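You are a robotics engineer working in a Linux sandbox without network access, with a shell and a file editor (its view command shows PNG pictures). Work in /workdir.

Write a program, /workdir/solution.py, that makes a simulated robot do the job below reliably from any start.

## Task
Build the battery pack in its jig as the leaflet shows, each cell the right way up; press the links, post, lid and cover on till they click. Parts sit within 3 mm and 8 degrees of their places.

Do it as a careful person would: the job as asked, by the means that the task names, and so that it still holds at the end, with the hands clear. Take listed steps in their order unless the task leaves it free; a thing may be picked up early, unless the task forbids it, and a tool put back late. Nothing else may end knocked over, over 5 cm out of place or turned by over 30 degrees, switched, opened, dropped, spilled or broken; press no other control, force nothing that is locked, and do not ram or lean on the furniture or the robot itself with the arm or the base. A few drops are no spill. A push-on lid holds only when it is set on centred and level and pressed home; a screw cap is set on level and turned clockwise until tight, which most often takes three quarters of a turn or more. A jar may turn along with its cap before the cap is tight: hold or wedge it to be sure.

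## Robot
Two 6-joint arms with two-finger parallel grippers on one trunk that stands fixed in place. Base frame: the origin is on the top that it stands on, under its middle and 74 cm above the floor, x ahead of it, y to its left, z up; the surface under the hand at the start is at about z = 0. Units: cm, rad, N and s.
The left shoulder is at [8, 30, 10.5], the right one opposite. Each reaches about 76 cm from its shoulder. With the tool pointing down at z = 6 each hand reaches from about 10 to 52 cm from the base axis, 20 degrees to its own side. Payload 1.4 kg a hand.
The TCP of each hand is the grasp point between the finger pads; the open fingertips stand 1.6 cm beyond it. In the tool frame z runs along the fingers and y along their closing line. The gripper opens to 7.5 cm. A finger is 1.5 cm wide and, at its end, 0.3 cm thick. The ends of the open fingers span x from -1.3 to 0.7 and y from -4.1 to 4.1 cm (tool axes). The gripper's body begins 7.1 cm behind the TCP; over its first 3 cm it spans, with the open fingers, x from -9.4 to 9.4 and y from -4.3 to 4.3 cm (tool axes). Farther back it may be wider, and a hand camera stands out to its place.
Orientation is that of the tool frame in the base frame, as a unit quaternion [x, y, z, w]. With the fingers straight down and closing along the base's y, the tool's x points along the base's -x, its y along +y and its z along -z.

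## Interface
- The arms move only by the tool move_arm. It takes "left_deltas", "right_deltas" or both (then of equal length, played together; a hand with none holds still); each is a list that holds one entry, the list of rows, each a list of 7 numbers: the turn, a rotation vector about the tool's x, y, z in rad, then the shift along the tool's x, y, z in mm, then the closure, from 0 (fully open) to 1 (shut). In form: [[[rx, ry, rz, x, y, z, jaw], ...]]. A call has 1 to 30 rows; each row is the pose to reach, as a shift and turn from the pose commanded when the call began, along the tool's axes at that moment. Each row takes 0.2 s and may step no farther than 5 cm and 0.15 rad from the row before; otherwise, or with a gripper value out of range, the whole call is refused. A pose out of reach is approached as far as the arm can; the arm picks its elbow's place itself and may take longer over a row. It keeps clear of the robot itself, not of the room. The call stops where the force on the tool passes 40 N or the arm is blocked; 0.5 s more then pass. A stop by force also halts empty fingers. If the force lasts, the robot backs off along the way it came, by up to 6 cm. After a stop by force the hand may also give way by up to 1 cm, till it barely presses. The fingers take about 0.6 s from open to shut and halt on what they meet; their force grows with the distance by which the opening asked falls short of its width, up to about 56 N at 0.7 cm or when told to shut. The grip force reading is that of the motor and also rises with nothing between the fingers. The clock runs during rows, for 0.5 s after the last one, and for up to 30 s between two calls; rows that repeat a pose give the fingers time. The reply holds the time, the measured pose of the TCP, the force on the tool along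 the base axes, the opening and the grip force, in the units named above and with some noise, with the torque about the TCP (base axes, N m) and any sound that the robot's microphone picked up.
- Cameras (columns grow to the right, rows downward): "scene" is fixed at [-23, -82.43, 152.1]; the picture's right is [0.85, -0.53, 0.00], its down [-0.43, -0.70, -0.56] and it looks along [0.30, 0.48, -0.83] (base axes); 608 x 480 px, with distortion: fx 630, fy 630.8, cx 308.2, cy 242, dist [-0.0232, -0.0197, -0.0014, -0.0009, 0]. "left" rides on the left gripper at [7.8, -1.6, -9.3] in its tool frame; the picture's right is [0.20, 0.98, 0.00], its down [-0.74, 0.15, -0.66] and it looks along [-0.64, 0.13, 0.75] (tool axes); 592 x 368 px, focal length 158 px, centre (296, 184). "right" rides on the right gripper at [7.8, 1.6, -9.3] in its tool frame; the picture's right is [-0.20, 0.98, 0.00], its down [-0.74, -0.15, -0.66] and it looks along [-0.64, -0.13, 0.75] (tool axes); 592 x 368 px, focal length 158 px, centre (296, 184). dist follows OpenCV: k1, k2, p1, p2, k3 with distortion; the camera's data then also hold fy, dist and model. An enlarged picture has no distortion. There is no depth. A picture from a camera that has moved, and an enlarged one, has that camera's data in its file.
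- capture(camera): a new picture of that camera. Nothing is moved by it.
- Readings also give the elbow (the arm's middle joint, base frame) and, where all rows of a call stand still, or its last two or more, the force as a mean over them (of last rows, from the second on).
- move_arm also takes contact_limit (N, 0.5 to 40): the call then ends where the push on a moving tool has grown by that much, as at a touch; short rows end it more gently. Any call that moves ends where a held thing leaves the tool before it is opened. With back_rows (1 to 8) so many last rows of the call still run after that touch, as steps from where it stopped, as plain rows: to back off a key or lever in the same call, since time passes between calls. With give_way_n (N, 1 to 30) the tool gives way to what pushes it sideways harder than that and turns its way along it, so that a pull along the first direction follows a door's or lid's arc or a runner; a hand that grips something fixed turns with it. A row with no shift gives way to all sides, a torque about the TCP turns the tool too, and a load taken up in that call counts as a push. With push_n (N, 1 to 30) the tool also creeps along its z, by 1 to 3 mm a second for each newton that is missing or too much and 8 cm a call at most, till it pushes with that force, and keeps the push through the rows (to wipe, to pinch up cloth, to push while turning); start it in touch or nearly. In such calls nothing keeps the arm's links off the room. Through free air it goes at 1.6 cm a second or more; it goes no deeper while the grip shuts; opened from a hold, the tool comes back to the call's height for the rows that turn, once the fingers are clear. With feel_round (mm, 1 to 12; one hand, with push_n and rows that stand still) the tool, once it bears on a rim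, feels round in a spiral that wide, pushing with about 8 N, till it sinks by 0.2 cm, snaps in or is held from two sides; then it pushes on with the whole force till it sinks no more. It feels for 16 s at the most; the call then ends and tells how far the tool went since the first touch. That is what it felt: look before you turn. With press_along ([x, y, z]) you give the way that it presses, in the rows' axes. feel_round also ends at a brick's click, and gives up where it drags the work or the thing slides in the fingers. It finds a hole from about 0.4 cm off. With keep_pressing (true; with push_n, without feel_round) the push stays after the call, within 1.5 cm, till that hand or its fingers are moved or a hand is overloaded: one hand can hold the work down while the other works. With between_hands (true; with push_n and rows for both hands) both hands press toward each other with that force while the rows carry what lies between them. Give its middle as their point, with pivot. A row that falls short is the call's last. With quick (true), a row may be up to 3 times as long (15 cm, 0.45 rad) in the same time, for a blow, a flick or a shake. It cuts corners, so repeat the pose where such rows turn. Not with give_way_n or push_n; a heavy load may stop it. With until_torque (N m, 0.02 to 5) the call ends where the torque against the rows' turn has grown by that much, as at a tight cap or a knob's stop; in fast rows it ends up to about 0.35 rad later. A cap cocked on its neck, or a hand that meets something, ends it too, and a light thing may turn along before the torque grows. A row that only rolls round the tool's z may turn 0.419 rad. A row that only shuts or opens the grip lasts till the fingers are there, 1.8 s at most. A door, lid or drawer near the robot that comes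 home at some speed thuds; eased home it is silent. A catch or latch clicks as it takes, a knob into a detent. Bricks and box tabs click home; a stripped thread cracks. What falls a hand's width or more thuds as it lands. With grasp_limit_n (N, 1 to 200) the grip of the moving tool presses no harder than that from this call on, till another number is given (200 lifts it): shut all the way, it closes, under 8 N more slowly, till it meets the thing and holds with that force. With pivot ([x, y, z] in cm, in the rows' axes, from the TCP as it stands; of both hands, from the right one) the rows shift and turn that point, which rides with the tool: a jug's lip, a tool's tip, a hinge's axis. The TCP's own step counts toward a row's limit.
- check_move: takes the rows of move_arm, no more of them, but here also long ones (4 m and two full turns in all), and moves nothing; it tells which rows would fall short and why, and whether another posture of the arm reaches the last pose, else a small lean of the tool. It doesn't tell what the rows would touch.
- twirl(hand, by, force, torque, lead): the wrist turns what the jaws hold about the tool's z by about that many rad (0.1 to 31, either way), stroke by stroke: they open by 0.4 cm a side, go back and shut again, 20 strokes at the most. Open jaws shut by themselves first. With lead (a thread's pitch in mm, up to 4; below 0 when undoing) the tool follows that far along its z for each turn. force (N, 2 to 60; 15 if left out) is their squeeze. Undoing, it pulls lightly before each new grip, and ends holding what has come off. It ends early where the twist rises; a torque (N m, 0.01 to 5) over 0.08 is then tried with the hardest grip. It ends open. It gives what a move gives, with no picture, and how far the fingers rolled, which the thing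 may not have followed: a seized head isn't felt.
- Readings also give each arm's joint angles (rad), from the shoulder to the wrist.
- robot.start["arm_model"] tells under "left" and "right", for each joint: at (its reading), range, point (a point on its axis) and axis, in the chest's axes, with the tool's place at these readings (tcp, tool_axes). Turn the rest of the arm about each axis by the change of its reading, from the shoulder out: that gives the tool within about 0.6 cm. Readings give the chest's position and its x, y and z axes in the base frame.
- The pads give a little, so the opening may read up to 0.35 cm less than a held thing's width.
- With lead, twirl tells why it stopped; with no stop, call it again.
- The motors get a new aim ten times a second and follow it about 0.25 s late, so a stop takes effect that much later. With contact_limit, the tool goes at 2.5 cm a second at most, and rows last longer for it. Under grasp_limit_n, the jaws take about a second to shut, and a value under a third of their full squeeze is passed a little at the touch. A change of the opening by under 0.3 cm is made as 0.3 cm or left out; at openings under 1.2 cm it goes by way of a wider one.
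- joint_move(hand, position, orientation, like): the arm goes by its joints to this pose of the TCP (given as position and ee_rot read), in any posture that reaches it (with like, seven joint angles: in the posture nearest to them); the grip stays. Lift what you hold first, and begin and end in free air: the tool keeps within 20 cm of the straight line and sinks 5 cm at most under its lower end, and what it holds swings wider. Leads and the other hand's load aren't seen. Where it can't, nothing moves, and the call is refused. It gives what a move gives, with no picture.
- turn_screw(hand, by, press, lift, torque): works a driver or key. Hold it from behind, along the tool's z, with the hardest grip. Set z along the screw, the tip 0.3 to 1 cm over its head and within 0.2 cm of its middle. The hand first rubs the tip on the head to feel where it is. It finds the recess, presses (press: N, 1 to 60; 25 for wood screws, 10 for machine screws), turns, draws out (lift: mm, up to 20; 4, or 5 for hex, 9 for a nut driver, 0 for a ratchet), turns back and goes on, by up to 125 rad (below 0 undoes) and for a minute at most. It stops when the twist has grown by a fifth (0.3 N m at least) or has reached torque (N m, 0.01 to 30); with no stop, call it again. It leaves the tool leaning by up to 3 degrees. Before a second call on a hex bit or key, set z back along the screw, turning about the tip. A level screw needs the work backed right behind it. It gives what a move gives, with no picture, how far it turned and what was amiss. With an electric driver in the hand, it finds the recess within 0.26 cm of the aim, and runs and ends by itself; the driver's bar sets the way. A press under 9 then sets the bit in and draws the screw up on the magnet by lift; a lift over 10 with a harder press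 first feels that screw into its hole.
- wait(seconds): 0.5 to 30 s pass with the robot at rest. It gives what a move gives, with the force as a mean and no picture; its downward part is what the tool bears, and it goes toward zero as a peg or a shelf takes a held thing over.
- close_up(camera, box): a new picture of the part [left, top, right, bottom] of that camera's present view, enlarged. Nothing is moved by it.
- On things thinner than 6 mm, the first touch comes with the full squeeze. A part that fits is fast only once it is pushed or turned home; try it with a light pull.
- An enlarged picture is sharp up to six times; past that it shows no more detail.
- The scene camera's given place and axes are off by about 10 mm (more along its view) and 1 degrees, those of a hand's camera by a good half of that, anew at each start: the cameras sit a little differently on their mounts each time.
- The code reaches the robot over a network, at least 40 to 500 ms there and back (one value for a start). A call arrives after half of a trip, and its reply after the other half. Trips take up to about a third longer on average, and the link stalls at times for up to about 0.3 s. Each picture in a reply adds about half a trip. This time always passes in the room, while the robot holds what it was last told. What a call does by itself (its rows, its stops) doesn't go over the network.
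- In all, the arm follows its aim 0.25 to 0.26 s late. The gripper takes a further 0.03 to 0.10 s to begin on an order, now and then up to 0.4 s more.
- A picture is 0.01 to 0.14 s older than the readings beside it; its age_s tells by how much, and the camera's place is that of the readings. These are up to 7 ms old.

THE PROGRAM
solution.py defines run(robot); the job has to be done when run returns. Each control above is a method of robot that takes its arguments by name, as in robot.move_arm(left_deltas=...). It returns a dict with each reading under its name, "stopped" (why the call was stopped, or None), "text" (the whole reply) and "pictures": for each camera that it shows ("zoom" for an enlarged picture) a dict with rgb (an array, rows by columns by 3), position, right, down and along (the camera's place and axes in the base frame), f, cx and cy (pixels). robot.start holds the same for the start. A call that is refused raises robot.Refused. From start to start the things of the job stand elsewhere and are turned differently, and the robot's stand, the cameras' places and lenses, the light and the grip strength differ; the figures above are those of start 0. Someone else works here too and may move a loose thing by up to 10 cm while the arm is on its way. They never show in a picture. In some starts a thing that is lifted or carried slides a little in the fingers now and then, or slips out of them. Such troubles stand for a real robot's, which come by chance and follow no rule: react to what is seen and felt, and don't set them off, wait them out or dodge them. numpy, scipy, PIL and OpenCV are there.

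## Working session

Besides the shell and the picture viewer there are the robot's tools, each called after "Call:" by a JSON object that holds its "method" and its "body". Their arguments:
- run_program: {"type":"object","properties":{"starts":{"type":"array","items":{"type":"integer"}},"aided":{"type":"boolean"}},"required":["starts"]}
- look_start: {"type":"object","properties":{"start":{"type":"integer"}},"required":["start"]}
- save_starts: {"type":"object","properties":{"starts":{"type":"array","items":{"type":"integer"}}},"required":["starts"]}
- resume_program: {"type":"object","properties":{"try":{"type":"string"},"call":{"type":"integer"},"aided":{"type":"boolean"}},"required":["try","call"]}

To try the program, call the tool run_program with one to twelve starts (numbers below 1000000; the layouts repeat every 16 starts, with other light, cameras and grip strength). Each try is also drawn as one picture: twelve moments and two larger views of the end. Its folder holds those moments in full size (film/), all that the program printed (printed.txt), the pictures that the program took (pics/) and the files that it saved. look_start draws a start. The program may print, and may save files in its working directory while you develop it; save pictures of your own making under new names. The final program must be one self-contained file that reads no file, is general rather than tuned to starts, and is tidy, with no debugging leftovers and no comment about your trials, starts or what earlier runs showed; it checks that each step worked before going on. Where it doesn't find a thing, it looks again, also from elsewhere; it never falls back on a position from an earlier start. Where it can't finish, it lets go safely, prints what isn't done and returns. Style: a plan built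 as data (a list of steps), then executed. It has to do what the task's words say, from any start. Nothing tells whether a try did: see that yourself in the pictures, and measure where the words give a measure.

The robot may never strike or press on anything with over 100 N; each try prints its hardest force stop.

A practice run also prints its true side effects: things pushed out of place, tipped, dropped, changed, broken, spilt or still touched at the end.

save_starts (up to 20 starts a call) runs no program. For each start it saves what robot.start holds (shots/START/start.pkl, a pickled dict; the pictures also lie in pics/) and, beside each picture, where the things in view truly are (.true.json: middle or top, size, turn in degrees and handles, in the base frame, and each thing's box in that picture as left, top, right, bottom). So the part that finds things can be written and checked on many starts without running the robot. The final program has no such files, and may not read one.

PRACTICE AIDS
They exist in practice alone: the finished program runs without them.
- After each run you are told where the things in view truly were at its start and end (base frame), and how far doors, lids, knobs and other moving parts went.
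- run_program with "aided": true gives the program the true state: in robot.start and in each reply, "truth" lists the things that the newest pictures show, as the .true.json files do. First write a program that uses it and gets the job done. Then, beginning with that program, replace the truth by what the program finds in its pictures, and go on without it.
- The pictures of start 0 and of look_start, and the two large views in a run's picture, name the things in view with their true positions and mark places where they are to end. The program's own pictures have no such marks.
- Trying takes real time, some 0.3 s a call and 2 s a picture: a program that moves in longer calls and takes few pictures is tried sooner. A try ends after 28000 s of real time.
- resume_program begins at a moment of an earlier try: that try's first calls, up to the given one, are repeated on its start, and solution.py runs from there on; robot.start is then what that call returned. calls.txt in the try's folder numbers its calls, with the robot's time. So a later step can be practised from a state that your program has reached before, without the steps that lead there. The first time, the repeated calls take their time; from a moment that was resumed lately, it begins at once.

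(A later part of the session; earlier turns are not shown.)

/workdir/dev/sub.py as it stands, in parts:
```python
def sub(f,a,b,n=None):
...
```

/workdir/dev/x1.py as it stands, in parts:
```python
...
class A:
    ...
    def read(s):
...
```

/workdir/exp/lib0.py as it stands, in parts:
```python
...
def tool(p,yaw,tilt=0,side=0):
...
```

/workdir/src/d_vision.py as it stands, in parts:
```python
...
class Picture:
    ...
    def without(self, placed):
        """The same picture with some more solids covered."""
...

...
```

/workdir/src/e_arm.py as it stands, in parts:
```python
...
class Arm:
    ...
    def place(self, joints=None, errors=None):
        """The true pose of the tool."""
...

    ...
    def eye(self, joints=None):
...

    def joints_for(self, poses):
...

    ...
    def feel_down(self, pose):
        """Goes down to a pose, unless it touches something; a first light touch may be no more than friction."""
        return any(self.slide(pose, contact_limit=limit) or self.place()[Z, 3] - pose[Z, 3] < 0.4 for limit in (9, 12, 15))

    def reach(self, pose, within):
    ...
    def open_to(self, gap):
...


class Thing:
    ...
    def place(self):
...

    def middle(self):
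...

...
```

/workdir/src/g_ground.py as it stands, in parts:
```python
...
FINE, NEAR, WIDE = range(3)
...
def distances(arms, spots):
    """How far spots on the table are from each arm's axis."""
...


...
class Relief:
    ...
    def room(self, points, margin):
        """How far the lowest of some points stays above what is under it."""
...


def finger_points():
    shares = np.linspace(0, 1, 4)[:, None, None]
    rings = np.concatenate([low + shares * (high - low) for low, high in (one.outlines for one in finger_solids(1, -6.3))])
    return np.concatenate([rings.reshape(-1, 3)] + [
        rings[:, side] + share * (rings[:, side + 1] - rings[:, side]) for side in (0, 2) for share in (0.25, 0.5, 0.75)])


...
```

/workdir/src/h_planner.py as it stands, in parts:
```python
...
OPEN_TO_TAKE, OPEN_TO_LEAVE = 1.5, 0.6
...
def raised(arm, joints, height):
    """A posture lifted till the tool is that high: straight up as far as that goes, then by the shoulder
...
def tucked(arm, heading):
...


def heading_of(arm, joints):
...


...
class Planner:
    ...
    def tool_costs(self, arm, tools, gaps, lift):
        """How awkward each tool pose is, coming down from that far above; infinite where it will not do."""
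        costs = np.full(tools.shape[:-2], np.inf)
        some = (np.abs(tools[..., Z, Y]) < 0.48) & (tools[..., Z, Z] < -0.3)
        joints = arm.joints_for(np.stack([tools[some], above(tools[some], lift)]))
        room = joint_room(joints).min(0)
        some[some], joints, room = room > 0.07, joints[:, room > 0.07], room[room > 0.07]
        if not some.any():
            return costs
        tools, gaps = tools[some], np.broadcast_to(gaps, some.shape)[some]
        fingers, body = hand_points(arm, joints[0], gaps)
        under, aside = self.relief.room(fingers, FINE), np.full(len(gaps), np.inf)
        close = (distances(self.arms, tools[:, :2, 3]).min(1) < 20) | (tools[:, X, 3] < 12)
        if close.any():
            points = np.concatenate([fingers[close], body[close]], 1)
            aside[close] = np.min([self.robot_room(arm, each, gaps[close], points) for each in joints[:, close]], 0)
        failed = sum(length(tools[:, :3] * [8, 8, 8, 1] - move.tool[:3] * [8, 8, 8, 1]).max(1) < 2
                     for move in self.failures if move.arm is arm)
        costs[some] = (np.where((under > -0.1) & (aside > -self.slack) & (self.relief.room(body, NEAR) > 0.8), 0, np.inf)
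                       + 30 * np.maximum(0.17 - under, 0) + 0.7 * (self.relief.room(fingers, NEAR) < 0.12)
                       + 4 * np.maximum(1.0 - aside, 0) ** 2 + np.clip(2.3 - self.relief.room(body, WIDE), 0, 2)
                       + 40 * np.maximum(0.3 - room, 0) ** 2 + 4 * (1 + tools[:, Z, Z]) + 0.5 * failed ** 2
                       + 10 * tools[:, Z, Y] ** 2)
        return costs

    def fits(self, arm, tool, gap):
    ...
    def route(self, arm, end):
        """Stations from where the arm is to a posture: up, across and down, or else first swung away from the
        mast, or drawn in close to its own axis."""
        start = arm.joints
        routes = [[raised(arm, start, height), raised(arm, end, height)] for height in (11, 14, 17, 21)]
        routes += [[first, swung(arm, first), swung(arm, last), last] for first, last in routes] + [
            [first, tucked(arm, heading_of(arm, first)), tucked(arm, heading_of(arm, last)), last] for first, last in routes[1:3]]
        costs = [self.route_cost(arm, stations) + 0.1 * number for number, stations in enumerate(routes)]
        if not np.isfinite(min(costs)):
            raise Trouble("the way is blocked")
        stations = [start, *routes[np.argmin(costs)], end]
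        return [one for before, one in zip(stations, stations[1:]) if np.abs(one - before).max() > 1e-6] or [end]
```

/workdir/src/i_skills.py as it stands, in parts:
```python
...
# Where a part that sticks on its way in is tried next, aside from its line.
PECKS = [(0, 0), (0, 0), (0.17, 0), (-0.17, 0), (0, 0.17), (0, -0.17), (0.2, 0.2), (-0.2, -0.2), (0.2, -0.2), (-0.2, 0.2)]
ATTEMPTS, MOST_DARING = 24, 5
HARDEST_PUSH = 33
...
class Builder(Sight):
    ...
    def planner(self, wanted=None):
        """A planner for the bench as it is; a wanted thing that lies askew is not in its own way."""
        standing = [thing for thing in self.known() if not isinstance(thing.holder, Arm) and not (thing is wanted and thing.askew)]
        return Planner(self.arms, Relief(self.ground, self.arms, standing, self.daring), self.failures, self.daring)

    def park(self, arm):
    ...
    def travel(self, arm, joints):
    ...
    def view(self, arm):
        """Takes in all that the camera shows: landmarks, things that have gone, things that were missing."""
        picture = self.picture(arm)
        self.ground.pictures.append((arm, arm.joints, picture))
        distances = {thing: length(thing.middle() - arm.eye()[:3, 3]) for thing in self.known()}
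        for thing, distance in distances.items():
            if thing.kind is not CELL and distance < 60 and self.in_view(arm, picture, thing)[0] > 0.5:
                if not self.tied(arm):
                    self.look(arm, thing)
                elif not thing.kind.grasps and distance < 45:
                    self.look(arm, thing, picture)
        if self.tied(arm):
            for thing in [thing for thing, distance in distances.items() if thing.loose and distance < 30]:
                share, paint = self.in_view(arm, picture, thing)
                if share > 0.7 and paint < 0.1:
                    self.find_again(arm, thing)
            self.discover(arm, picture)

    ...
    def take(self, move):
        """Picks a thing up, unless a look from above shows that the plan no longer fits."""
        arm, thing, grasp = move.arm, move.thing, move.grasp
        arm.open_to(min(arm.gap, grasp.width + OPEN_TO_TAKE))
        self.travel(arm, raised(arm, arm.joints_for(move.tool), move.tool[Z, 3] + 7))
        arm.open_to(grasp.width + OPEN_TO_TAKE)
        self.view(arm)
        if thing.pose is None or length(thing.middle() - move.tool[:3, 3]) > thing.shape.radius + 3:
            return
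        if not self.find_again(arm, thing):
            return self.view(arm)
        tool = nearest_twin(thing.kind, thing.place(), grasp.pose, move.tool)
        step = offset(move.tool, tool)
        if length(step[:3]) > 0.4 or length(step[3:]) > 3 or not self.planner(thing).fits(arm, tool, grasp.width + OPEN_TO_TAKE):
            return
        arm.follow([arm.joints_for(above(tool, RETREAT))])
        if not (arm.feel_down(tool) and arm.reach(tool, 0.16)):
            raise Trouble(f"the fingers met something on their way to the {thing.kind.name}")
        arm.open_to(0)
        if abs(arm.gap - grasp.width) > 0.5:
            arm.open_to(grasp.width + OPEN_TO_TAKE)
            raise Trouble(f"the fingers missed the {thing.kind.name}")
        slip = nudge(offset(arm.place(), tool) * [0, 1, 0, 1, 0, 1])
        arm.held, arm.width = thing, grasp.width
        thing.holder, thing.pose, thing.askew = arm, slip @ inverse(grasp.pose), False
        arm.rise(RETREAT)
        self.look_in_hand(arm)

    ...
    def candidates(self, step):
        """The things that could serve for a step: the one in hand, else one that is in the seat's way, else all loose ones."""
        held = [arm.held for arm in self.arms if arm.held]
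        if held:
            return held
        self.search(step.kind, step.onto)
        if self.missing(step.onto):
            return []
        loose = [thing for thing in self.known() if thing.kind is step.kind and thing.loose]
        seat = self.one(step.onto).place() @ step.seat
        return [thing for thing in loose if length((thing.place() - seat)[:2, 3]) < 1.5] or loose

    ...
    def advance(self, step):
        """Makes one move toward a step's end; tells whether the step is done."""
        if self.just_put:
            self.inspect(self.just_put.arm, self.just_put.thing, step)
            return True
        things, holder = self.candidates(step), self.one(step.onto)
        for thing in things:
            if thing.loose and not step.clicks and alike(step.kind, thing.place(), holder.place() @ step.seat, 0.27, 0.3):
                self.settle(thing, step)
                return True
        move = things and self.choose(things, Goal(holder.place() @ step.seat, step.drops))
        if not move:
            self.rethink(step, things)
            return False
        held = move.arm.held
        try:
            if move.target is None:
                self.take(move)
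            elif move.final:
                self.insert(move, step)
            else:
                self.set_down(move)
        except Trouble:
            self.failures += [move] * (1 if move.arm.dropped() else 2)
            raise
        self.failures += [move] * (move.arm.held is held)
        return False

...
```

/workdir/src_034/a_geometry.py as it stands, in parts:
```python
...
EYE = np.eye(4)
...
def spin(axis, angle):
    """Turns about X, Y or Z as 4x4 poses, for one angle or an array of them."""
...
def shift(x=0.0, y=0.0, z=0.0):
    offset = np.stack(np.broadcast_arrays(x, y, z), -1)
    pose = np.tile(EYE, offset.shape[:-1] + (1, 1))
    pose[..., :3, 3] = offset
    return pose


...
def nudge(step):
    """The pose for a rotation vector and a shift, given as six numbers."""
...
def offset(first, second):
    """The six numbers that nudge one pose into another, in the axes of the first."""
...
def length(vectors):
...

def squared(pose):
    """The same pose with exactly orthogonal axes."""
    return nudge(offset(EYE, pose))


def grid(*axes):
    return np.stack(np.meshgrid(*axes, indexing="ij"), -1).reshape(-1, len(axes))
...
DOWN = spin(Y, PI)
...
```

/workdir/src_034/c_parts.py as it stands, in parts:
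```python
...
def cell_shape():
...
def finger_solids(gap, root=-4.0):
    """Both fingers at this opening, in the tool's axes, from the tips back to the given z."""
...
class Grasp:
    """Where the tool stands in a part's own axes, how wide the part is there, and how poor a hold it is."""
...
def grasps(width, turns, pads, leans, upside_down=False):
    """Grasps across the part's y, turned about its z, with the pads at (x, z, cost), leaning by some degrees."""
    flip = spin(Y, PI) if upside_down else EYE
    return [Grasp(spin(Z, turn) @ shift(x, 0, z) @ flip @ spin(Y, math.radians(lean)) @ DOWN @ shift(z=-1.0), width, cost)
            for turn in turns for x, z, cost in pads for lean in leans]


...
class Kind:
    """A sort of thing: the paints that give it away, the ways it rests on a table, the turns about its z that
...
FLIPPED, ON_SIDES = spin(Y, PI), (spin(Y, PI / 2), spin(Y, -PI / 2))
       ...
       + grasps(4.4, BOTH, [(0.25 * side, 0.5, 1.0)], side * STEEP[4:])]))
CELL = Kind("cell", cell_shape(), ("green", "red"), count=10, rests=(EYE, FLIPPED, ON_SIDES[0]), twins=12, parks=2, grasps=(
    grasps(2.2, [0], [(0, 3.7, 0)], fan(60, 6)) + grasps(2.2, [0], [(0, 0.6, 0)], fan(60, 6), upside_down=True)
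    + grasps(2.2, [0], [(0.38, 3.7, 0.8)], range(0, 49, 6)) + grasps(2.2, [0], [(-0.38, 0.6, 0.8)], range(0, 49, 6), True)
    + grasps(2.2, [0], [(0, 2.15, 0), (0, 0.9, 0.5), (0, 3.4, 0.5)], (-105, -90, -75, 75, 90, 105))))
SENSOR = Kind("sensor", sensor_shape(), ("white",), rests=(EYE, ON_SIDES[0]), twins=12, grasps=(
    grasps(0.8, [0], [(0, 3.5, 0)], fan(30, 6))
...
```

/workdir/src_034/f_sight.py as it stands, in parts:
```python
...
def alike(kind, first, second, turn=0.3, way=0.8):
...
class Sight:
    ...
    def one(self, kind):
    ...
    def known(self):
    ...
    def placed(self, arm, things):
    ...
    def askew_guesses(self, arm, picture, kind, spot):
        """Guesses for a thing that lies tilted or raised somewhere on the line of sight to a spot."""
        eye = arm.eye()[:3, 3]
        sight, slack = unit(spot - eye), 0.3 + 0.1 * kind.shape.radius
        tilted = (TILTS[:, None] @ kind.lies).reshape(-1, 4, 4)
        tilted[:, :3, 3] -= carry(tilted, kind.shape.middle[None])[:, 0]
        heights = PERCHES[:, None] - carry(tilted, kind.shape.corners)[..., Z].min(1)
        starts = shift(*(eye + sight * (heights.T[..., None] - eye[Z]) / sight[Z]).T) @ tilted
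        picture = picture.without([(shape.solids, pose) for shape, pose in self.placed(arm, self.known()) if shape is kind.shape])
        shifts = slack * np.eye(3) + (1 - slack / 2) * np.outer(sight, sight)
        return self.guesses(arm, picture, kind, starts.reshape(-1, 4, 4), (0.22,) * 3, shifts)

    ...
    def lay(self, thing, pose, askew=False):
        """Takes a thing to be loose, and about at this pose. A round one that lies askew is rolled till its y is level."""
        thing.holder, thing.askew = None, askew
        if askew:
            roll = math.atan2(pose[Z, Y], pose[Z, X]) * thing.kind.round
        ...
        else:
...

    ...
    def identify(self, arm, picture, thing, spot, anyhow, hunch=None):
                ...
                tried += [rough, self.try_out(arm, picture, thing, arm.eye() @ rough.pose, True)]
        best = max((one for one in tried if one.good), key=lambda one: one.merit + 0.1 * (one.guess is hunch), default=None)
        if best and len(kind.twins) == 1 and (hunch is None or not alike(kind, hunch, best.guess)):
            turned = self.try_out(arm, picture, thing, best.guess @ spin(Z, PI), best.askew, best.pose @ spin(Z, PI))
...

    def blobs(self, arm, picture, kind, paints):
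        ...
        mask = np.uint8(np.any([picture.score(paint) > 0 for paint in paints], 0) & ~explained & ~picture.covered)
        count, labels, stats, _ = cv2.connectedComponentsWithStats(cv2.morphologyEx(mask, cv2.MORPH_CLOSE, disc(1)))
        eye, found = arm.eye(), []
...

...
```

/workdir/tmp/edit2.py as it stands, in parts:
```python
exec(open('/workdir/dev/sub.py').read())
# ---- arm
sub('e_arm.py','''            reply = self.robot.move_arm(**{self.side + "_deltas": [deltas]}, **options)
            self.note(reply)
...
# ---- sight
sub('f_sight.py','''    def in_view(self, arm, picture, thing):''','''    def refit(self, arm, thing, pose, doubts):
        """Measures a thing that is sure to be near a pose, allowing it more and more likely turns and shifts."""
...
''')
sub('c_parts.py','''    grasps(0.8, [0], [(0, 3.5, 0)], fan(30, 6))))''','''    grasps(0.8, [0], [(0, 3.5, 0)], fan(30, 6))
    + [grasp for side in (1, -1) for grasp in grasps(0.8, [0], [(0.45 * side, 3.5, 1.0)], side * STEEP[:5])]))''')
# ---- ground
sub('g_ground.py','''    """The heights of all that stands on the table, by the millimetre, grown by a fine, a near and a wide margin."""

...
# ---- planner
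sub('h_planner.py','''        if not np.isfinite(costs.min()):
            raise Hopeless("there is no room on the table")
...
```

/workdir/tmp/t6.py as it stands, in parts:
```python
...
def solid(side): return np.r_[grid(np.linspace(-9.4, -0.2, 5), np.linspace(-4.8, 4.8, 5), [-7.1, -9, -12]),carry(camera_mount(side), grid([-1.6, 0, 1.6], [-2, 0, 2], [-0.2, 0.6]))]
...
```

```bash
cd /workdir && cp -r src src_036 && python3 - <<'E'
exec(open('dev/sub.py').read())
A,C,E_,F,G,H,I=['src/'+f for f in ('a_geometry.py','c_parts.py','e_arm.py','f_sight.py','g_ground.py','h_planner.py','i_skills.py')]
sub(A,'''def squared(pose):
    """The same pose with exactly orthogonal axes."""
    return nudge(offset(EYE, pose))


''','')
sub(A,'''    offset = np.stack(np.broadcast_arrays(x, y, z), -1)
    pose = np.tile(EYE, offset.shape[:-1] + (1, 1))
    pose[..., :3, 3] = offset
''','''    way = np.stack(np.broadcast_arrays(x, y, z), -1)
    pose = np.tile(EYE, way.shape[:-1] + (1, 1))
    pose[..., :3, 3] = way
''')
sub(C,'''    return [Grasp(spin(Z, turn) @ shift(x, 0, z) @ flip @ spin(Y, math.radians(lean)) @ DOWN @ shift(z=-1.0), width, cost)
''','''    tool = DOWN @ shift(z=-1.0)
    return [Grasp(spin(Z, turn) @ shift(x, 0, z) @ flip @ spin(Y, math.radians(lean)) @ tool, width, cost)
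''')
sub(C,'''CELL = Kind("cell", cell_shape(), ("green", "red"), count=10, rests=(EYE, FLIPPED, ON_SIDES[0]), twins=12, parks=2, grasps=(
''','''CELL_RESTS = (EYE, FLIPPED, ON_SIDES[0])
CELL = Kind("cell", cell_shape(), ("green", "red"), count=10, rests=CELL_RESTS, twins=12, parks=2, grasps=(
''')
sub(C,'''range(0, 49, 6)) + grasps(2.2, [0], [(-0.38, 0.6, 0.8)], range(0, 49, 6), True)
''','''range(0, 49, 6))
    + grasps(2.2, [0], [(-0.38, 0.6, 0.8)], range(0, 49, 6), upside_down=True)
''')
sub(E_,'''- pose[Z, 3] < 0.4 for limit in (9, 12, 15))''','''- pose[Z, 3] < 0.4
                   for limit in (9, 12, 15))''')
sub(F,'''        picture = picture.without([(shape.solids, pose) for shape, pose in self.placed(arm, self.known()) if shape is kind.shape])
''','''        fellows = [thing for thing in self.known() if thing.kind is kind]
        picture = picture.without([(shape.solids, pose) for shape, pose in self.placed(arm, fellows)])
''')
sub(F,'''"""Takes a thing to be loose, and about at this pose. A round one that lies askew is rolled till its y is level."""''',
'''"""Takes a thing to be loose, and about at this pose.
        A round one that lies askew is rolled till its y is level."""''')
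sub(F,'''        best = max((one for one in tried if one.good), key=lambda one: one.merit + 0.1 * (one.guess is hunch), default=None)
''','''        good = [one for one in tried if one.good]
        best = max(good, key=lambda one: one.merit + 0.1 * (one.guess is hunch), default=None)
''')
sub(F,'count, labels, stats, _ = cv2','_, labels, stats, _ = cv2')
sub(G,'''    rings = np.concatenate([low + shares * (high - low) for low, high in (one.outlines for one in finger_solids(1, -6.3))])
    return np.concatenate([rings.reshape(-1, 3)] + [
        rings[:, side] + share * (rings[:, side + 1] - rings[:, side]) for side in (0, 2) for share in (0.25, 0.5, 0.75)])
''','''    outlines = [solid.outlines for solid in finger_solids(1, -6.3)]
    rings = np.concatenate([low + shares * (high - low) for low, high in outlines])
    return np.concatenate([rings.reshape(-1, 3)] + [rings[:, side] + share * (rings[:, side + 1] - rings[:, side])
                                                    for side in (0, 2) for share in (0.25, 0.5, 0.75)])
''')
sub(H,'''        costs[some] = (np.where((under > -0.1) & (aside > -self.slack) & (self.relief.room(body, NEAR) > 0.8), 0, np.inf)
''','''        clear = (under > -0.1) & (aside > -self.slack) & (self.relief.room(body, NEAR) > 0.8)
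        costs[some] = (np.where(clear, 0, np.inf)
''')
sub(H,'''tucked(arm, heading_of(arm, last)), last] for first, last in routes[1:3]]''','''tucked(arm, heading_of(arm, last)), last]
            for first, last in routes[1:3]]''')
sub(I,'''(0, 0.17), (0, -0.17), (0.2, 0.2), (-0.2, -0.2)''','''(0, 0.17), (0, -0.17),
         (0.2, 0.2), (-0.2, -0.2)''')
sub(I,'''        standing = [thing for thing in self.known() if not isinstance(thing.holder, Arm) and not (thing is wanted and thing.askew)]
''','''        standing = [thing for thing in self.known()
                    if not isinstance(thing.holder, Arm) and not (thing is wanted and thing.askew)]
''')
sub(I,'''        arm.open_to(min(arm.gap, grasp.width + OPEN_TO_TAKE))
        self.travel(arm, raised(arm, arm.joints_for(move.tool), move.tool[Z, 3] + 7))
        arm.open_to(grasp.width + OPEN_TO_TAKE)
''','''        opening = grasp.width + OPEN_TO_TAKE
        arm.open_to(min(arm.gap, opening))
        self.travel(arm, raised(arm, arm.joints_for(move.tool), move.tool[Z, 3] + 7))
        arm.open_to(opening)
''')
sub(I,'fits(arm, tool, grasp.width + OPEN_TO_TAKE):','fits(arm, tool, opening):')
sub(I,'''            arm.open_to(grasp.width + OPEN_TO_TAKE)
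            raise''','''            arm.open_to(opening)
            raise''')
sub(I,'''"""The things that could serve for a step: the one in hand, else one that is in the seat's way, else all loose ones."""''',
'''"""What could serve for a step: the thing in hand, else one that is in the seat's way, else all loose ones."""''')
sub(I,'''            if thing.loose and not step.clicks and alike(step.kind, thing.place(), holder.place() @ step.seat, 0.27, 0.3):
''','''            seated = alike(step.kind, thing.place(), holder.place() @ step.seat, 0.27, 0.3)
            if seated and thing.loose and not step.clicks:
''')
sub(I,'''        distances = {thing: length(thing.middle() - arm.eye()[:3, 3]) for thing in self.known()}
        for thing, distance in distances.items():''','''        ranges = {thing: length(thing.middle() - arm.eye()[:3, 3]) for thing in self.known()}
        for thing, distance in ranges.items():''')
sub(I,'for thing, distance in distances.items() if thing.loose','for thing, distance in ranges.items() if thing.loose')
E
dev/mk.sh; awk 'length>120 {print FILENAME":"FNR": "$0}' src/*.py; diff -r src_036 src | grep -c '^[<>]'; sed -n '/def advance/,/def recover/p' src/i_skills.py
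```

```text
import 1.4s
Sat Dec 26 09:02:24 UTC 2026
73
    def advance(self, step):
        """Makes one move toward a step's end; tells whether the step is done."""
        if self.just_put:
            self.inspect(self.just_put.arm, self.just_put.thing, step)
            return True
        things, holder = self.candidates(step), self.one(step.onto)
        for thing in things:
            seated = alike(step.kind, thing.place(), holder.place() @ step.seat, 0.27, 0.3)
            if seated and thing.loose and not step.clicks:
                self.settle(thing, step)
                return True
        move = things and self.choose(things, Goal(holder.place() @ step.seat, step.drops))
        if not move:
            self.rethink(step, things)
            return False
        held = move.arm.held
        try:
            if move.target is None:
                self.take(move)
            elif move.final:
                self.insert(move, step)
            else:
                self.set_down(move)
        except Trouble:
            self.failures += [move] * (1 if move.arm.dropped() else 2)
            raise
        self.failures += [move] * (move.arm.held is held)
        return False

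    def recover(self):
```

Call:
{"method": "run_program", "body": {"starts": [1600,1601,1602,1603,1604,1605,1606,1607,1608,1609,1610,1611]}}

```text
start 1600: the program ran to its end; ended at 1099 s after 665 calls; force stops 0; side effects: none; picture: runs/037_start1600/film.png
truly, at the start (base frame, cm): pack base middle [14.8, 12.1, 2.7], turned 91.0 degrees; green cell middle [14.8, 28.5, 2.2], turned -84.0 degrees; green cell middle [26.4, 26.6, 2.5], turned -81.0 degrees; green cell middle [19.0, 31.4, 2.2], turned 161.0 degrees; green cell middle [27.1, 22.4, 2.5], turned -81.0 degrees; green cell middle [38.9, 6.1, 2.2], turned 60.0 degrees; green cell middle [30.5, 35.7, 2.5], turned -81.0 degrees; green cell middle [31.8, 27.4, 2.5], turned -81.0 degrees; green cell middle [31.1, 31.6, 2.5], turned -81.0 degrees; green cell middle [32.4, 23.3, 2.5], turned -81.0 degrees; green cell middle [33.1, 19.1, 2.5], turned -81.0 degrees; heat sensor middle [45.2, -10.9, 2.4], turned -81.0 degrees; cell link middle [24.5, -25.7, 0.5], turned 130.0 degrees; cell link middle [13.3, -9.1, 0.5], turned -148.0 degrees; cell link middle [15.1, -1.8, 0.5], turned 29.0 degrees; cell link middle [47.0, -29.9, 0.5], turned -103.0 degrees
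truly, at the end (base frame, cm): pack base middle [28.0, 2.0, 3.1], turned -81.0 degrees; green cell middle [27.6, -3.9, 2.9], turned -37.0 degrees; green cell middle [27.2, -1.3, 2.9], turned 141.0 degrees; cell link middle [27.4, -2.6, 5.5], turned 100.0 degrees; terminal post middle [27.2, 6.9, 7.3], turned -80.0 degrees; pack lid middle [28.0, 1.6, 4.6], turned -81.0 degrees; contact cover middle [27.2, 6.9, 8.8], turned -81.0 degrees; hammer case middle [21.0, 52.6, 4.1], turned -81.0 degrees; motor sleeve middle [16.6, 61.5, 4.1], turned -81.0 degrees; vane rotor middle [32.4, 70.1, 4.4], turned -81.0 degrees; hammer cage middle [15.1, 70.9, 2.2], turned -81.0 degrees; new rotor middle [37.0, -77.0, 6.3], turned -81.0 degrees

start 1601: the program ran to its end; ended at 1171 s after 712 calls; force stops 0; side effects: none; picture: runs/037_start1601/film.png
truly, at the start (base frame, cm): pack base middle [38.0, 5.0, 2.7], turned -95.0 degrees; green cell middle [14.3, 44.5, 2.2], turned -134.0 degrees; green cell middle [26.4, 26.6, 2.5], turned -81.0 degrees; green cell middle [27.1, 22.4, 2.5], turned -81.0 degrees; green cell middle [30.5, 35.7, 2.5], turned -81.0 degrees; green cell middle [31.8, 27.4, 2.5], turned -81.0 degrees; green cell middle [31.2, 31.6, 2.5], turned -84.0 degrees; green cell middle [32.4, 23.3, 2.5], turned -81.0 degrees; green cell middle [33.1, 19.1, 2.5], turned -81.0 degrees; heat sensor middle [45.2, -10.9, 2.4], turned -81.0 degrees; cell link middle [16.5, -5.1, 0.5], turned 133.0 degrees; cell link middle [20.1, -18.3, 0.5], turned 36.0 degrees; cell link middle [23.8, -25.2, 0.5], turned 114.0 degrees; cell link middle [45.6, 0.7, 0.5], turned -116.0 degrees; terminal post middle [7.0, -15.8, 1.0], turned 11.0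 degrees; pack lid middle [38.3, -15.0, 1.8], turned 86.0 degrees
truly, at the end (base frame, cm): pack base middle [28.0, 2.0, 3.1], turned -81.0 degrees; green cell middle [28.5, 7.1, 2.9], turned -82.0 degrees; green cell middle [27.6, -4.0, 2.9], turned 163.0 degrees; green cell middle [26.3, 4.0, 2.9], turned 154.0 degrees; green cell middle [28.9, 4.5, 2.9], turned 143.0 degrees; green cell middle [25.9, 6.7, 2.9], turned -89.0 degrees; green cell middle [27.2, -1.3, 2.9], turned 147.0 degrees; green cell middle [26.8, 1.4, 2.9], turned 170.0 degrees; cell link middle [29.1, 3.1, 5.5], turned 99.0 degrees; cell link middle [29.9, -2.2, 5.5], turned 99.0 degrees; cell link middle [26.5, 2.7, 5.5], turned -81.0 degrees; cell link middle [27.4, -2.6, 5.5], turned -81.0 degrees; terminal post middle [27.2, 6.9, 7.3], turned -81.0 degrees; pack lid middle [28.0, 1.6, 4.6], turned -81.0 degrees; contact cover middle [27.2, 6.9, 8.8], turned 99.0 degrees; hammer case middle [21.0, 52.6, 4.1], turned -81.0 degrees
link 4: the fingers missed the link
terminal post: the fingers met something on their way to the post

start 1602: the program ran to its end; ended at 1071 s after 687 calls; force stops 0; side effects: none; picture: runs/037_start1602/film.png
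truly, at the start (base frame, cm): pack base middle [40.1, -3.2, 2.7], turned -109.0 degrees; green cell middle [16.1, 23.6, 2.2], turned -152.0 degrees; green cell middle [26.4, 16.6, 2.5], turned -81.0 degrees; green cell middle [25.8, 20.7, 2.5], turned -81.0 degrees; green cell middle [27.1, 12.4, 2.5], turned -81.0 degrees; green cell middle [27.7, 8.3, 2.5], turned -81.0 degrees; green cell middle [30.5, 25.7, 2.5], turned -81.0 degrees; green cell middle [40.2, 21.9, 2.2], turned -95.0 degrees; green cell middle [31.1, 21.6, 2.5], turned -81.0 degrees; green cell middle [37.9, 16.3, 2.2], turned 62.0 degrees; green cell middle [33.1, 9.1, 2.5], turned -81.0 degrees; heat sensor middle [45.2, -20.9, 2.4], turned -81.0 degrees; cell link middle [39.5, -29.9, 0.5], turned -97.0 degrees; cell link middle [47.7, -40.1, 0.5], turned 142.0 degrees; cell link middle [29.1, -33.0, 0.5], turned 7.0 degrees; terminal post middle [21.8, -23.4, 1.0], turned -90.0 degrees
truly, at the end (base frame, cm): pack base middle [28.0, -8.0, 3.1], turned -81.0 degrees; terminal post middle [27.2, -3.1, 7.3], turned -81.0 degrees; pack lid middle [28.1, -8.4, 4.6], turned -81.0 degrees; contact cover middle [27.2, -3.1, 8.8], turned -81.0 degrees

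start 1603: the program ran to its end; ended at 1220 s after 673 calls; force stops 0; side effects: none; picture: runs/037_start1603/film.png
truly, at the start (base frame, cm): pack base middle [38.9, 12.5, 2.7], turned -7.0 degrees; green cell middle [30.3, 41.6, 2.2], turned 3.0 degrees; green cell middle [26.4, 26.6, 2.5], turned -81.0 degrees; green cell middle [14.1, 24.3, 2.2], turned 128.0 degrees; green cell middle [27.1, 22.4, 2.5], turned -81.0 degrees; green cell middle [27.7, 18.3, 2.5], turned -81.0 degrees; green cell middle [30.5, 35.7, 2.5], turned -81.0 degrees; green cell middle [31.8, 27.4, 2.5], turned -81.0 degrees; green cell middle [31.1, 31.6, 2.5], turned -81.0 degrees; green cell middle [43.4, 24.0, 2.2], turned -164.0 degrees; green cell middle [33.1, 19.1, 2.5], turned -81.0 degrees; heat sensor middle [45.2, -10.9, 2.4], turned -81.0 degrees; cell link middle [33.1, -18.4, 0.5], turned -21.0 degrees; cell link middle [54.2, -26.6, 0.5], turned 98.0 degrees; terminal post middle [17.1, -0.8, 1.0], turned 54.0 degrees; pack lid middle [41.6, -26.2, 1.8], turned -98.0 degrees
truly, at the end (base frame, cm): pack base middle [28.0, 1.9, 3.1], turned -81.0 degrees; terminal post middle [27.3, 6.9, 7.3], turned -80.0 degrees; pack lid middle [28.1, 1.6, 4.6], turned -81.0 degrees; contact cover middle [27.3, 6.9, 8.8], turned -81.0 degrees; hammer case middle [21.0, 52.6, 4.1], turned -81.0 degrees; motor sleeve middle [16.6, 61.5, 4.1], turned -81.0 degrees; cam spring middle [24.2, 67.7, 0.9], turned -81.0 degrees

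start 1604: the program ran to its end; ended at 953 s after 649 calls; force stops 0; side effects: none; picture: runs/037_start1604/film.png
truly, at the start (base frame, cm): pack base middle [42.7, -3.8, 2.7], turned -99.0 degrees; green cell middle [11.1, 12.7, 2.2], turned 26.0 degrees; green cell middle [26.4, 16.6, 2.5], turned -81.0 degrees; green cell middle [10.1, 19.3, 2.2], turned 153.0 degrees; green cell middle [27.1, 12.4, 2.5], turned -81.0 degrees; green cell middle [27.7, 8.3, 2.5], turned -81.0 degrees; green cell middle [30.5, 25.7, 2.5], turned -81.0 degrees; green cell middle [31.8, 17.4, 2.5], turned -81.0 degrees; green cell middle [31.1, 21.6, 2.5], turned -81.0 degrees; green cell middle [32.4, 13.3, 2.5], turned -81.0 degrees; green cell middle [33.1, 9.1, 2.5], turned -81.0 degrees; heat sensor middle [45.2, -20.9, 2.4], turned -81.0 degrees; cell link middle [10.0, -11.7, 0.5], turned 116.0 degrees; cell link middle [32.8, -42.9, 0.5], turned -78.0 degrees; cell link middle [38.3, -28.4, 0.5], turned 70.0 degrees; cell link middle [16.2, -22.1, 0.5], turned -153.0 degrees
truly, at the end (base frame, cm): pack base middle [28.0, -8.1, 3.1], turned -81.0 degrees; terminal post middle [27.3, -3.1, 7.3], turned -81.0 degrees; pack lid middle [28.1, -8.4, 4.6], turned -81.0 degrees; contact cover middle [27.3, -3.1, 8.8], turned 99.0 degrees; hammer case middle [21.0, 42.6, 4.1], turned -81.0 degrees; motor sleeve middle [16.6, 51.5, 4.1], turned -81.0 degrees

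start 1605: the program ran to its end; ended at 1054 s after 624 calls; force stops 0; side effects: none; picture: runs/037_start1605/film.png
truly, at the start (base frame, cm): pack base middle [17.6, 1.8, 2.7], turned -100.0 degrees; green cell middle [17.6, 25.7, 2.2], turned -93.0 degrees; green cell middle [26.4, 16.6, 2.5], turned -81.0 degrees; green cell middle [25.8, 20.7, 2.5], turned -81.0 degrees; green cell middle [27.1, 12.4, 2.5], turned -81.0 degrees; green cell middle [38.4, -3.9, 2.2], turned 126.0 degrees; green cell middle [30.5, 25.7, 2.5], turned -81.0 degrees; green cell middle [52.1, 13.8, 2.2], turned 10.0 degrees; green cell middle [31.1, 21.6, 2.5], turned -81.0 degrees; green cell middle [44.8, 11.0, 2.2], turned -146.0 degrees; green cell middle [33.1, 9.1, 2.5], turned -81.0 degrees; heat sensor middle [45.2, -20.9, 2.4], turned -81.0 degrees; cell link middle [31.1, -24.3, 0.5], turned 78.0 degrees; cell link middle [21.9, -11.3, 0.5], turned 158.0 degrees; cell link middle [14.9, -21.9, 0.5], turned 69.0 degrees; cell link middle [38.8, -14.6, 0.5], turned -32.0 degrees
truly, at the end (base frame, cm): pack base middle [28.0, -8.0, 3.1], turned -81.0 degrees; cell link middle [27.4, -12.6, 5.5], turned 99.0 degrees; terminal post middle [27.2, -3.1, 7.3], turned -81.0 degrees; pack lid middle [28.1, -8.4, 4.6], turned -81.0 degrees; contact cover middle [27.2, -3.1, 8.8], turned 100.0 degrees

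start 1606: the program ran to its end; ended at 887 s after 640 calls; force stops 0; side effects: none; picture: runs/037_start1606/film.png
truly, at the start (base frame, cm): pack base middle [37.8, 4.7, 2.7], turned -74.0 degrees; green cell middle [26.4, 26.6, 2.5], turned -81.0 degrees; green cell middle [22.3, 17.9, 2.2], turned -56.0 degrees; green cell middle [27.1, 22.4, 2.5], turned -81.0 degrees; green cell middle [27.7, 18.3, 2.5], turned -81.0 degrees; green cell middle [30.5, 35.7, 2.5], turned -81.0 degrees; green cell middle [31.8, 27.4, 2.5], turned -81.0 degrees; green cell middle [31.1, 31.6, 2.5], turned -81.0 degrees; green cell middle [32.4, 23.3, 2.5], turned -81.0 degrees; green cell middle [33.1, 19.1, 2.5], turned -81.0 degrees; heat sensor middle [45.2, -10.9, 2.4], turned -81.0 degrees; cell link middle [9.8, -15.3, 0.5], turned -139.0 degrees; cell link middle [32.7, -40.2, 0.5], turned -126.0 degrees; cell link middle [22.0, -12.5, 0.5], turned 117.0 degrees; cell link middle [18.6, -1.7, 0.5], turned 132.0 degrees; terminal post middle [35.4, -24.5, 1.0], turned -31.0 degrees
truly, at the end (base frame, cm): pack base middle [28.0, 2.0, 3.1], turned -81.0 degrees; green cell middle [29.3, 1.8, 2.9], turned -69.0 degrees; green cell middle [28.9, 4.4, 2.9], turned 171.0 degrees; green cell middle [28.5, 7.1, 2.9], turned -89.0 degrees; green cell middle [25.9, 6.7, 2.9], turned -130.0 degrees; green cell middle [26.4, 4.0, 2.9], turned 136.0 degrees; green cell middle [29.8, -0.9, 2.9], turned 141.0 degrees; green cell middle [27.2, -1.3, 2.9], turned 110.0 degrees; green cell middle [26.8, 1.3, 2.9], turned -133.0 degrees; heat sensor middle [28.3, 0.3, 3.7], turned -155.0 degrees; cell link middle [30.0, -2.2, 5.5], turned -81.0 degrees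; cell link middle [27.4, -2.6, 5.5], turned 99.0 degrees; cell link middle [29.2, 3.1, 5.5], turned 99.0 degrees; terminal post middle [27.2, 6.9, 7.3], turned -80.0 degrees; pack lid middle [28.1, 1.6, 4.6], turned -81.0 degrees; contact cover middle [27.2, 6.9, 8.8], turned -81.0 degrees

start 1607: the program ran to its end; ended at 1240 s after 591 calls; force stops 0; side effects: none; picture: runs/037_start1607/film.png
truly, at the start (base frame, cm): pack base middle [41.9, 8.7, 2.7], turned -55.0 degrees; green cell middle [26.4, 26.6, 2.5], turned -81.0 degrees; green cell middle [6.7, 17.6, 2.2], turned 137.0 degrees; green cell middle [26.0, 10.9, 2.6], turned 150.0 degrees; green cell middle [30.5, 35.7, 2.5], turned -81.0 degrees; green cell middle [31.8, 27.4, 2.5], turned -81.0 degrees; green cell middle [31.1, 31.6, 2.5], turned -81.0 degrees; green cell middle [40.8, 22.1, 2.2], turned 37.0 degrees; green cell middle [33.1, 19.1, 2.5], turned -81.0 degrees; heat sensor middle [45.2, -10.9, 2.4], turned -81.0 degrees; cell link middle [33.3, -24.6, 0.5], turned 18.0 degrees; cell link middle [12.3, -13.8, 0.5], turned 178.0 degrees; cell link middle [29.8, -13.0, 0.5], turned -68.0 degrees; cell link middle [10.7, -1.7, 0.5], turned -101.0 degrees; terminal post middle [21.3, -32.2, 1.0], turned 121.0 degrees; pack lid middle [50.6, -29.4, 1.8], turned 145.0 degrees
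truly, at the end (base frame, cm): pack base middle [28.0, 1.9, 3.1], turned -81.0 degrees; green cell middle [29.8, -1.0, 2.9], turned 120.0 degrees; green cell middle [29.3, 1.8, 2.9], turned 107.0 degrees; green cell middle [6.7, 17.6, 2.2], turned 137.0 degrees; green cell middle [27.6, -4.0, 2.9], turned -145.0 degrees; green cell middle [26.0, 6.7, 2.9], turned -165.0 degrees; green cell middle [28.6, 7.1, 2.9], turned 139.0 degrees; green cell middle [29.0, 4.4, 2.9], turned -161.0 degrees; green cell middle [26.4, 4.0, 2.9], turned 108.0 degrees; green cell middle [26.8, 1.3, 2.9], turned -40.0 degrees; green cell middle [27.2, -1.3, 2.9], turned 130.0 degrees; cell link middle [33.3, -24.6, 0.5], turned 18.0 degrees; cell link middle [12.3, -13.8, 0.5], turned 178.0 degrees; cell link middle [29.8, -13.0, 0.5], turned -68.0 degrees; cell link middle [10.7, -1.7, 0.5], turned -101.0 degrees; terminal post middle [21.3, -32.2, 1.0], turned 121.0 degrees
plus-up cell 4: stopped in row 6 (left hand): the held thing left the tool; the commanded pose is now the measured one
minus-up cell 5: the arm fell short
minus-up cell 5: the arm fell short
minus-up cell 5: the arm fell short
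minus-up cell 5: the arm fell short
minus-up cell 5: the arm fell short
minus-up cell 5: the arm fell short
minus-up cell 5: the arm fell short
minus-up cell 5: the arm fell short
minus-up cell 5: the arm fell short
minus-up cell 5: the arm fell short
minus-up cell 5: the arm fell short
minus-up cell 5: the arm fell short
minus-up cell 5: the arm fell short
minus-up cell 5: the arm fell short
minus-up cell 5: the arm fell short
minus-up cell 5: the arm fell short
minus-up cell 5: the arm fell short
minus-up cell 5: the arm fell short
minus-up cell 5: the arm fell short
minus-up cell 5: the arm fell short
minus-up cell 5: the arm fell short
minus-up cell 5: the arm fell short
minus-up cell 5: the arm fell short
Stopped: too many tries. Not done: minus-up cell 5, link 1, link 2, link 3, link 4, terminal post, lid, contact cover.

start 1608: the program ran to its end; ended at 885 s after 655 calls; force stops 0; side effects: none; picture: runs/037_start1608/film.png
truly, at the start (base frame, cm): pack base middle [45.5, -27.3, 2.7], turned -54.0 degrees; green cell middle [17.1, -13.8, 2.2], turned 19.0 degrees; green cell middle [31.4, -8.4, 2.5], turned -81.0 degrees; green cell middle [30.8, -4.3, 2.5], turned -81.0 degrees; green cell middle [32.1, -12.6, 2.5], turned -81.0 degrees; green cell middle [18.3, -19.4, 2.2], turned -125.0 degrees; green cell middle [35.5, 0.7, 2.5], turned -81.0 degrees; green cell middle [36.8, -7.6, 2.5], turned -81.0 degrees; green cell middle [36.1, -3.4, 2.5], turned -81.0 degrees; green cell middle [46.0, -14.8, 2.2], turned 132.0 degrees; green cell middle [38.1, -15.9, 2.5], turned -81.0 degrees; heat sensor middle [50.2, -45.9, 2.4], turned -81.0 degrees; cell link middle [51.4, -41.1, 0.5], turned 148.0 degrees; cell link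 middle [47.6, -73.1, 0.5], turned -154.0 degrees; cell link middle [43.0, -53.8, 0.5], turned 104.0 degrees; cell link middle [33.1, -49.9, 0.5], turned -103.0 degrees
truly, at the end (base frame, cm): pack base middle [33.0, -33.1, 3.1], turned -81.0 degrees; terminal post middle [32.2, -28.2, 7.3], turned -82.0 degrees; pack lid middle [33.0, -33.5, 4.6], turned -81.0 degrees; contact cover middle [32.2, -28.2, 8.8], turned 99.0 degrees; hammer cage middle [20.1, 35.9, 2.2], turned -81.0 degrees; cam spring middle [29.2, 32.7, 0.9], turned -81.0 degrees; vane rotor middle [37.4, 35.1, 4.4], turned -81.0 degrees; motor sleeve middle [21.6, 26.5, 4.1], turned -81.0 degrees; drive anvil middle [38.3, 29.1, 4.3], turned 9.0 degrees; bronze end plate middle [23.4, 59.7, 0.6], turned -81.0 degrees; hammer case middle [26.0, 17.6, 4.1], turned -81.0 degrees; hammer pin middle [39.2, 23.7, 1.7], turned -81.0 degrees; hammer pin middle [39.8, 20.0, 1.7], turned -81.0 degrees; alloy end plate middle [22.4, 69.1, 0.6], turned -81.0 degrees; leaflet middle [57.2, 53.4, 13.3], turned -81.0 degrees; leaflet middle [67.0, -28.1, 13.3], turned -81.0 degrees

start 1609: the program ran to its end; ended at 1194 s after 643 calls; force stops 0; side effects: none; picture: runs/037_start1609/film.png
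truly, at the start (base frame, cm): pack base middle [47.2, -12.4, 2.7], turned -82.0 degrees; green cell middle [38.8, 6.9, 2.2], turned -177.0 degrees; green cell middle [31.4, -8.4, 2.5], turned -81.0 degrees; green cell middle [21.1, -15.4, 2.2], turned 93.0 degrees; green cell middle [32.1, -12.6, 2.5], turned -81.0 degrees; green cell middle [43.2, -27.4, 2.2], turned -148.0 degrees; green cell middle [35.5, 0.7, 2.5], turned -81.0 degrees; green cell middle [36.8, -7.6, 2.5], turned -81.0 degrees; green cell middle [36.1, -3.4, 2.5], turned -81.0 degrees; green cell middle [37.4, -11.7, 2.5], turned -81.0 degrees; green cell middle [38.1, -15.9, 2.5], turned -81.0 degrees; heat sensor middle [50.2, -45.9, 2.4], turned -81.0 degrees; cell link middle [46.7, -34.3, 0.5], turned -29.0 degrees; cell link middle [24.8, -46.5, 0.5], turned 83.0 degrees; cell link middle [38.5, -70.9, 0.5], turned 15.0 degrees; cell link middle [43.3, -46.5, 0.5], turned -92.0 degrees
truly, at the end (base frame, cm): pack base middle [33.1, -33.1, 3.1], turned -81.0 degrees; terminal post middle [32.3, -28.1, 7.3], turned -81.0 degrees; pack lid middle [33.1, -33.5, 4.6], turned -81.0 degrees; contact cover middle [32.3, -28.1, 8.8], turned -81.0 degrees; hammer cage middle [20.1, 35.9, 2.2], turned -81.0 degrees; cam spring middle [29.2, 32.7, 0.9], turned -81.0 degrees; vane rotor middle [37.4, 35.1, 4.4], turned -81.0 degrees; motor sleeve middle [21.6, 26.5, 4.1], turned -81.0 degrees; drive anvil middle [38.3, 29.1, 4.3], turned 9.0 degrees; bronze end plate middle [23.4, 59.7, 0.6], turned -81.0 degrees; hammer pin middle [39.2, 23.7, 1.7], turned -81.0 degrees; hammer pin middle [39.8, 20.0, 1.7], turned -81.0 degrees; alloy end plate middle [22.4, 69.1, 0.6], turned -81.0 degrees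; leaflet middle [57.2, 53.4, 13.3], turned -81.0 degrees; leaflet middle [67.0, -28.1, 13.3], turned -81.0 degrees
plus-up cell 5: the fingers missed the cell

start 1610: the program ran to its end; ended at 902 s after 629 calls; force stops 0; side effects: none; picture: runs/037_start1610/film.png
truly, at the start (base frame, cm): pack base middle [41.9, 9.4, 2.7], turned -91.0 degrees; green cell middle [25.1, 34.9, 2.5], turned -81.0 degrees; green cell middle [26.4, 26.6, 2.5], turned -81.0 degrees; green cell middle [25.8, 30.7, 2.5], turned -81.0 degrees; green cell middle [27.1, 22.4, 2.5], turned -81.0 degrees; green cell middle [27.7, 18.3, 2.5], turned -81.0 degrees; green cell middle [30.5, 35.7, 2.5], turned -81.0 degrees; green cell middle [42.6, 29.7, 2.2], turned 28.0 degrees; green cell middle [31.1, 31.6, 2.5], turned -81.0 degrees; green cell middle [38.7, 23.5, 2.2], turned -111.0 degrees; green cell middle [33.1, 19.1, 2.5], turned -81.0 degrees; heat sensor middle [45.2, -10.9, 2.4], turned -81.0 degrees; cell link middle [34.1, -13.5, 0.5], turned 123.0 degrees; cell link middle [23.4, -13.0, 0.5], turned -7.0 degrees; cell link middle [12.5, -4.1, 0.5], turned 0.0 degrees; cell link middle [21.0, -28.1, 0.5], turned -179.0 degrees
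truly, at the end (base frame, cm): pack base middle [28.0, 1.9, 3.1], turned -81.0 degrees; terminal post middle [27.2, 6.9, 7.3], turned -80.0 degrees; pack lid middle [28.1, 1.6, 4.6], turned -81.0 degrees; contact cover middle [27.2, 6.9, 8.8], turned 99.0 degrees; hammer case middle [21.0, 52.6, 4.1], turned -81.0 degrees; hammer pin middle [34.8, 55.0, 1.7], turned -81.0 degrees; hammer pin middle [34.2, 58.7, 1.7], turned -81.0 degrees; motor sleeve middle [16.6, 61.5, 4.1], turned -81.0 degrees; cam spring middle [24.2, 67.7, 0.9], turned -81.0 degrees

start 1611: the program ran to its end; ended at 965 s after 630 calls; force stops 0; side effects: none; picture: runs/037_start1611/film.png
truly, at the start (base frame, cm): pack base middle [41.2, 8.2, 2.7], turned -74.0 degrees; green cell middle [17.0, 31.4, 2.2], turned -108.0 degrees; green cell middle [26.4, 26.6, 2.5], turned -81.0 degrees; green cell middle [14.7, 19.7, 2.2], turned 176.0 degrees; green cell middle [27.1, 22.4, 2.5], turned -81.0 degrees; green cell middle [20.8, 1.0, 2.2], turned 15.0 degrees; green cell middle [30.5, 35.7, 2.5], turned -81.0 degrees; green cell middle [44.0, 19.8, 2.2], turned 59.0 degrees; green cell middle [31.1, 31.6, 2.5], turned -81.0 degrees; green cell middle [43.5, 25.2, 2.2], turned 127.0 degrees; green cell middle [33.1, 19.1, 2.5], turned -81.0 degrees; heat sensor middle [45.2, -10.9, 2.4], turned -81.0 degrees; cell link middle [41.1, -17.9, 0.5], turned -24.0 degrees; cell link middle [37.9, -22.9, 0.5], turned 8.0 degrees; cell link middle [22.0, -33.3, 0.5], turned -177.0 degrees; cell link middle [25.4, -15.5, 0.5], turned -56.0 degrees
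truly, at the end (base frame, cm): green cell middle [30.2, -3.5, 2.9], turned 144.0 degrees; terminal post middle [27.3, 6.9, 7.3], turned -80.0 degrees; pack lid middle [28.1, 1.6, 4.6], turned -81.0 degrees; contact cover middle [27.3, 6.9, 8.8], turned 99.0 degrees; hammer case middle [21.0, 52.6, 4.1], turned -81.0 degrees; motor sleeve middle [16.6, 61.5, 4.1], turned -81.0 degrees; cam spring middle [24.2, 67.7, 0.9], turned -81.0 degrees
plus-up cell 2: the fingers missed the cell
```

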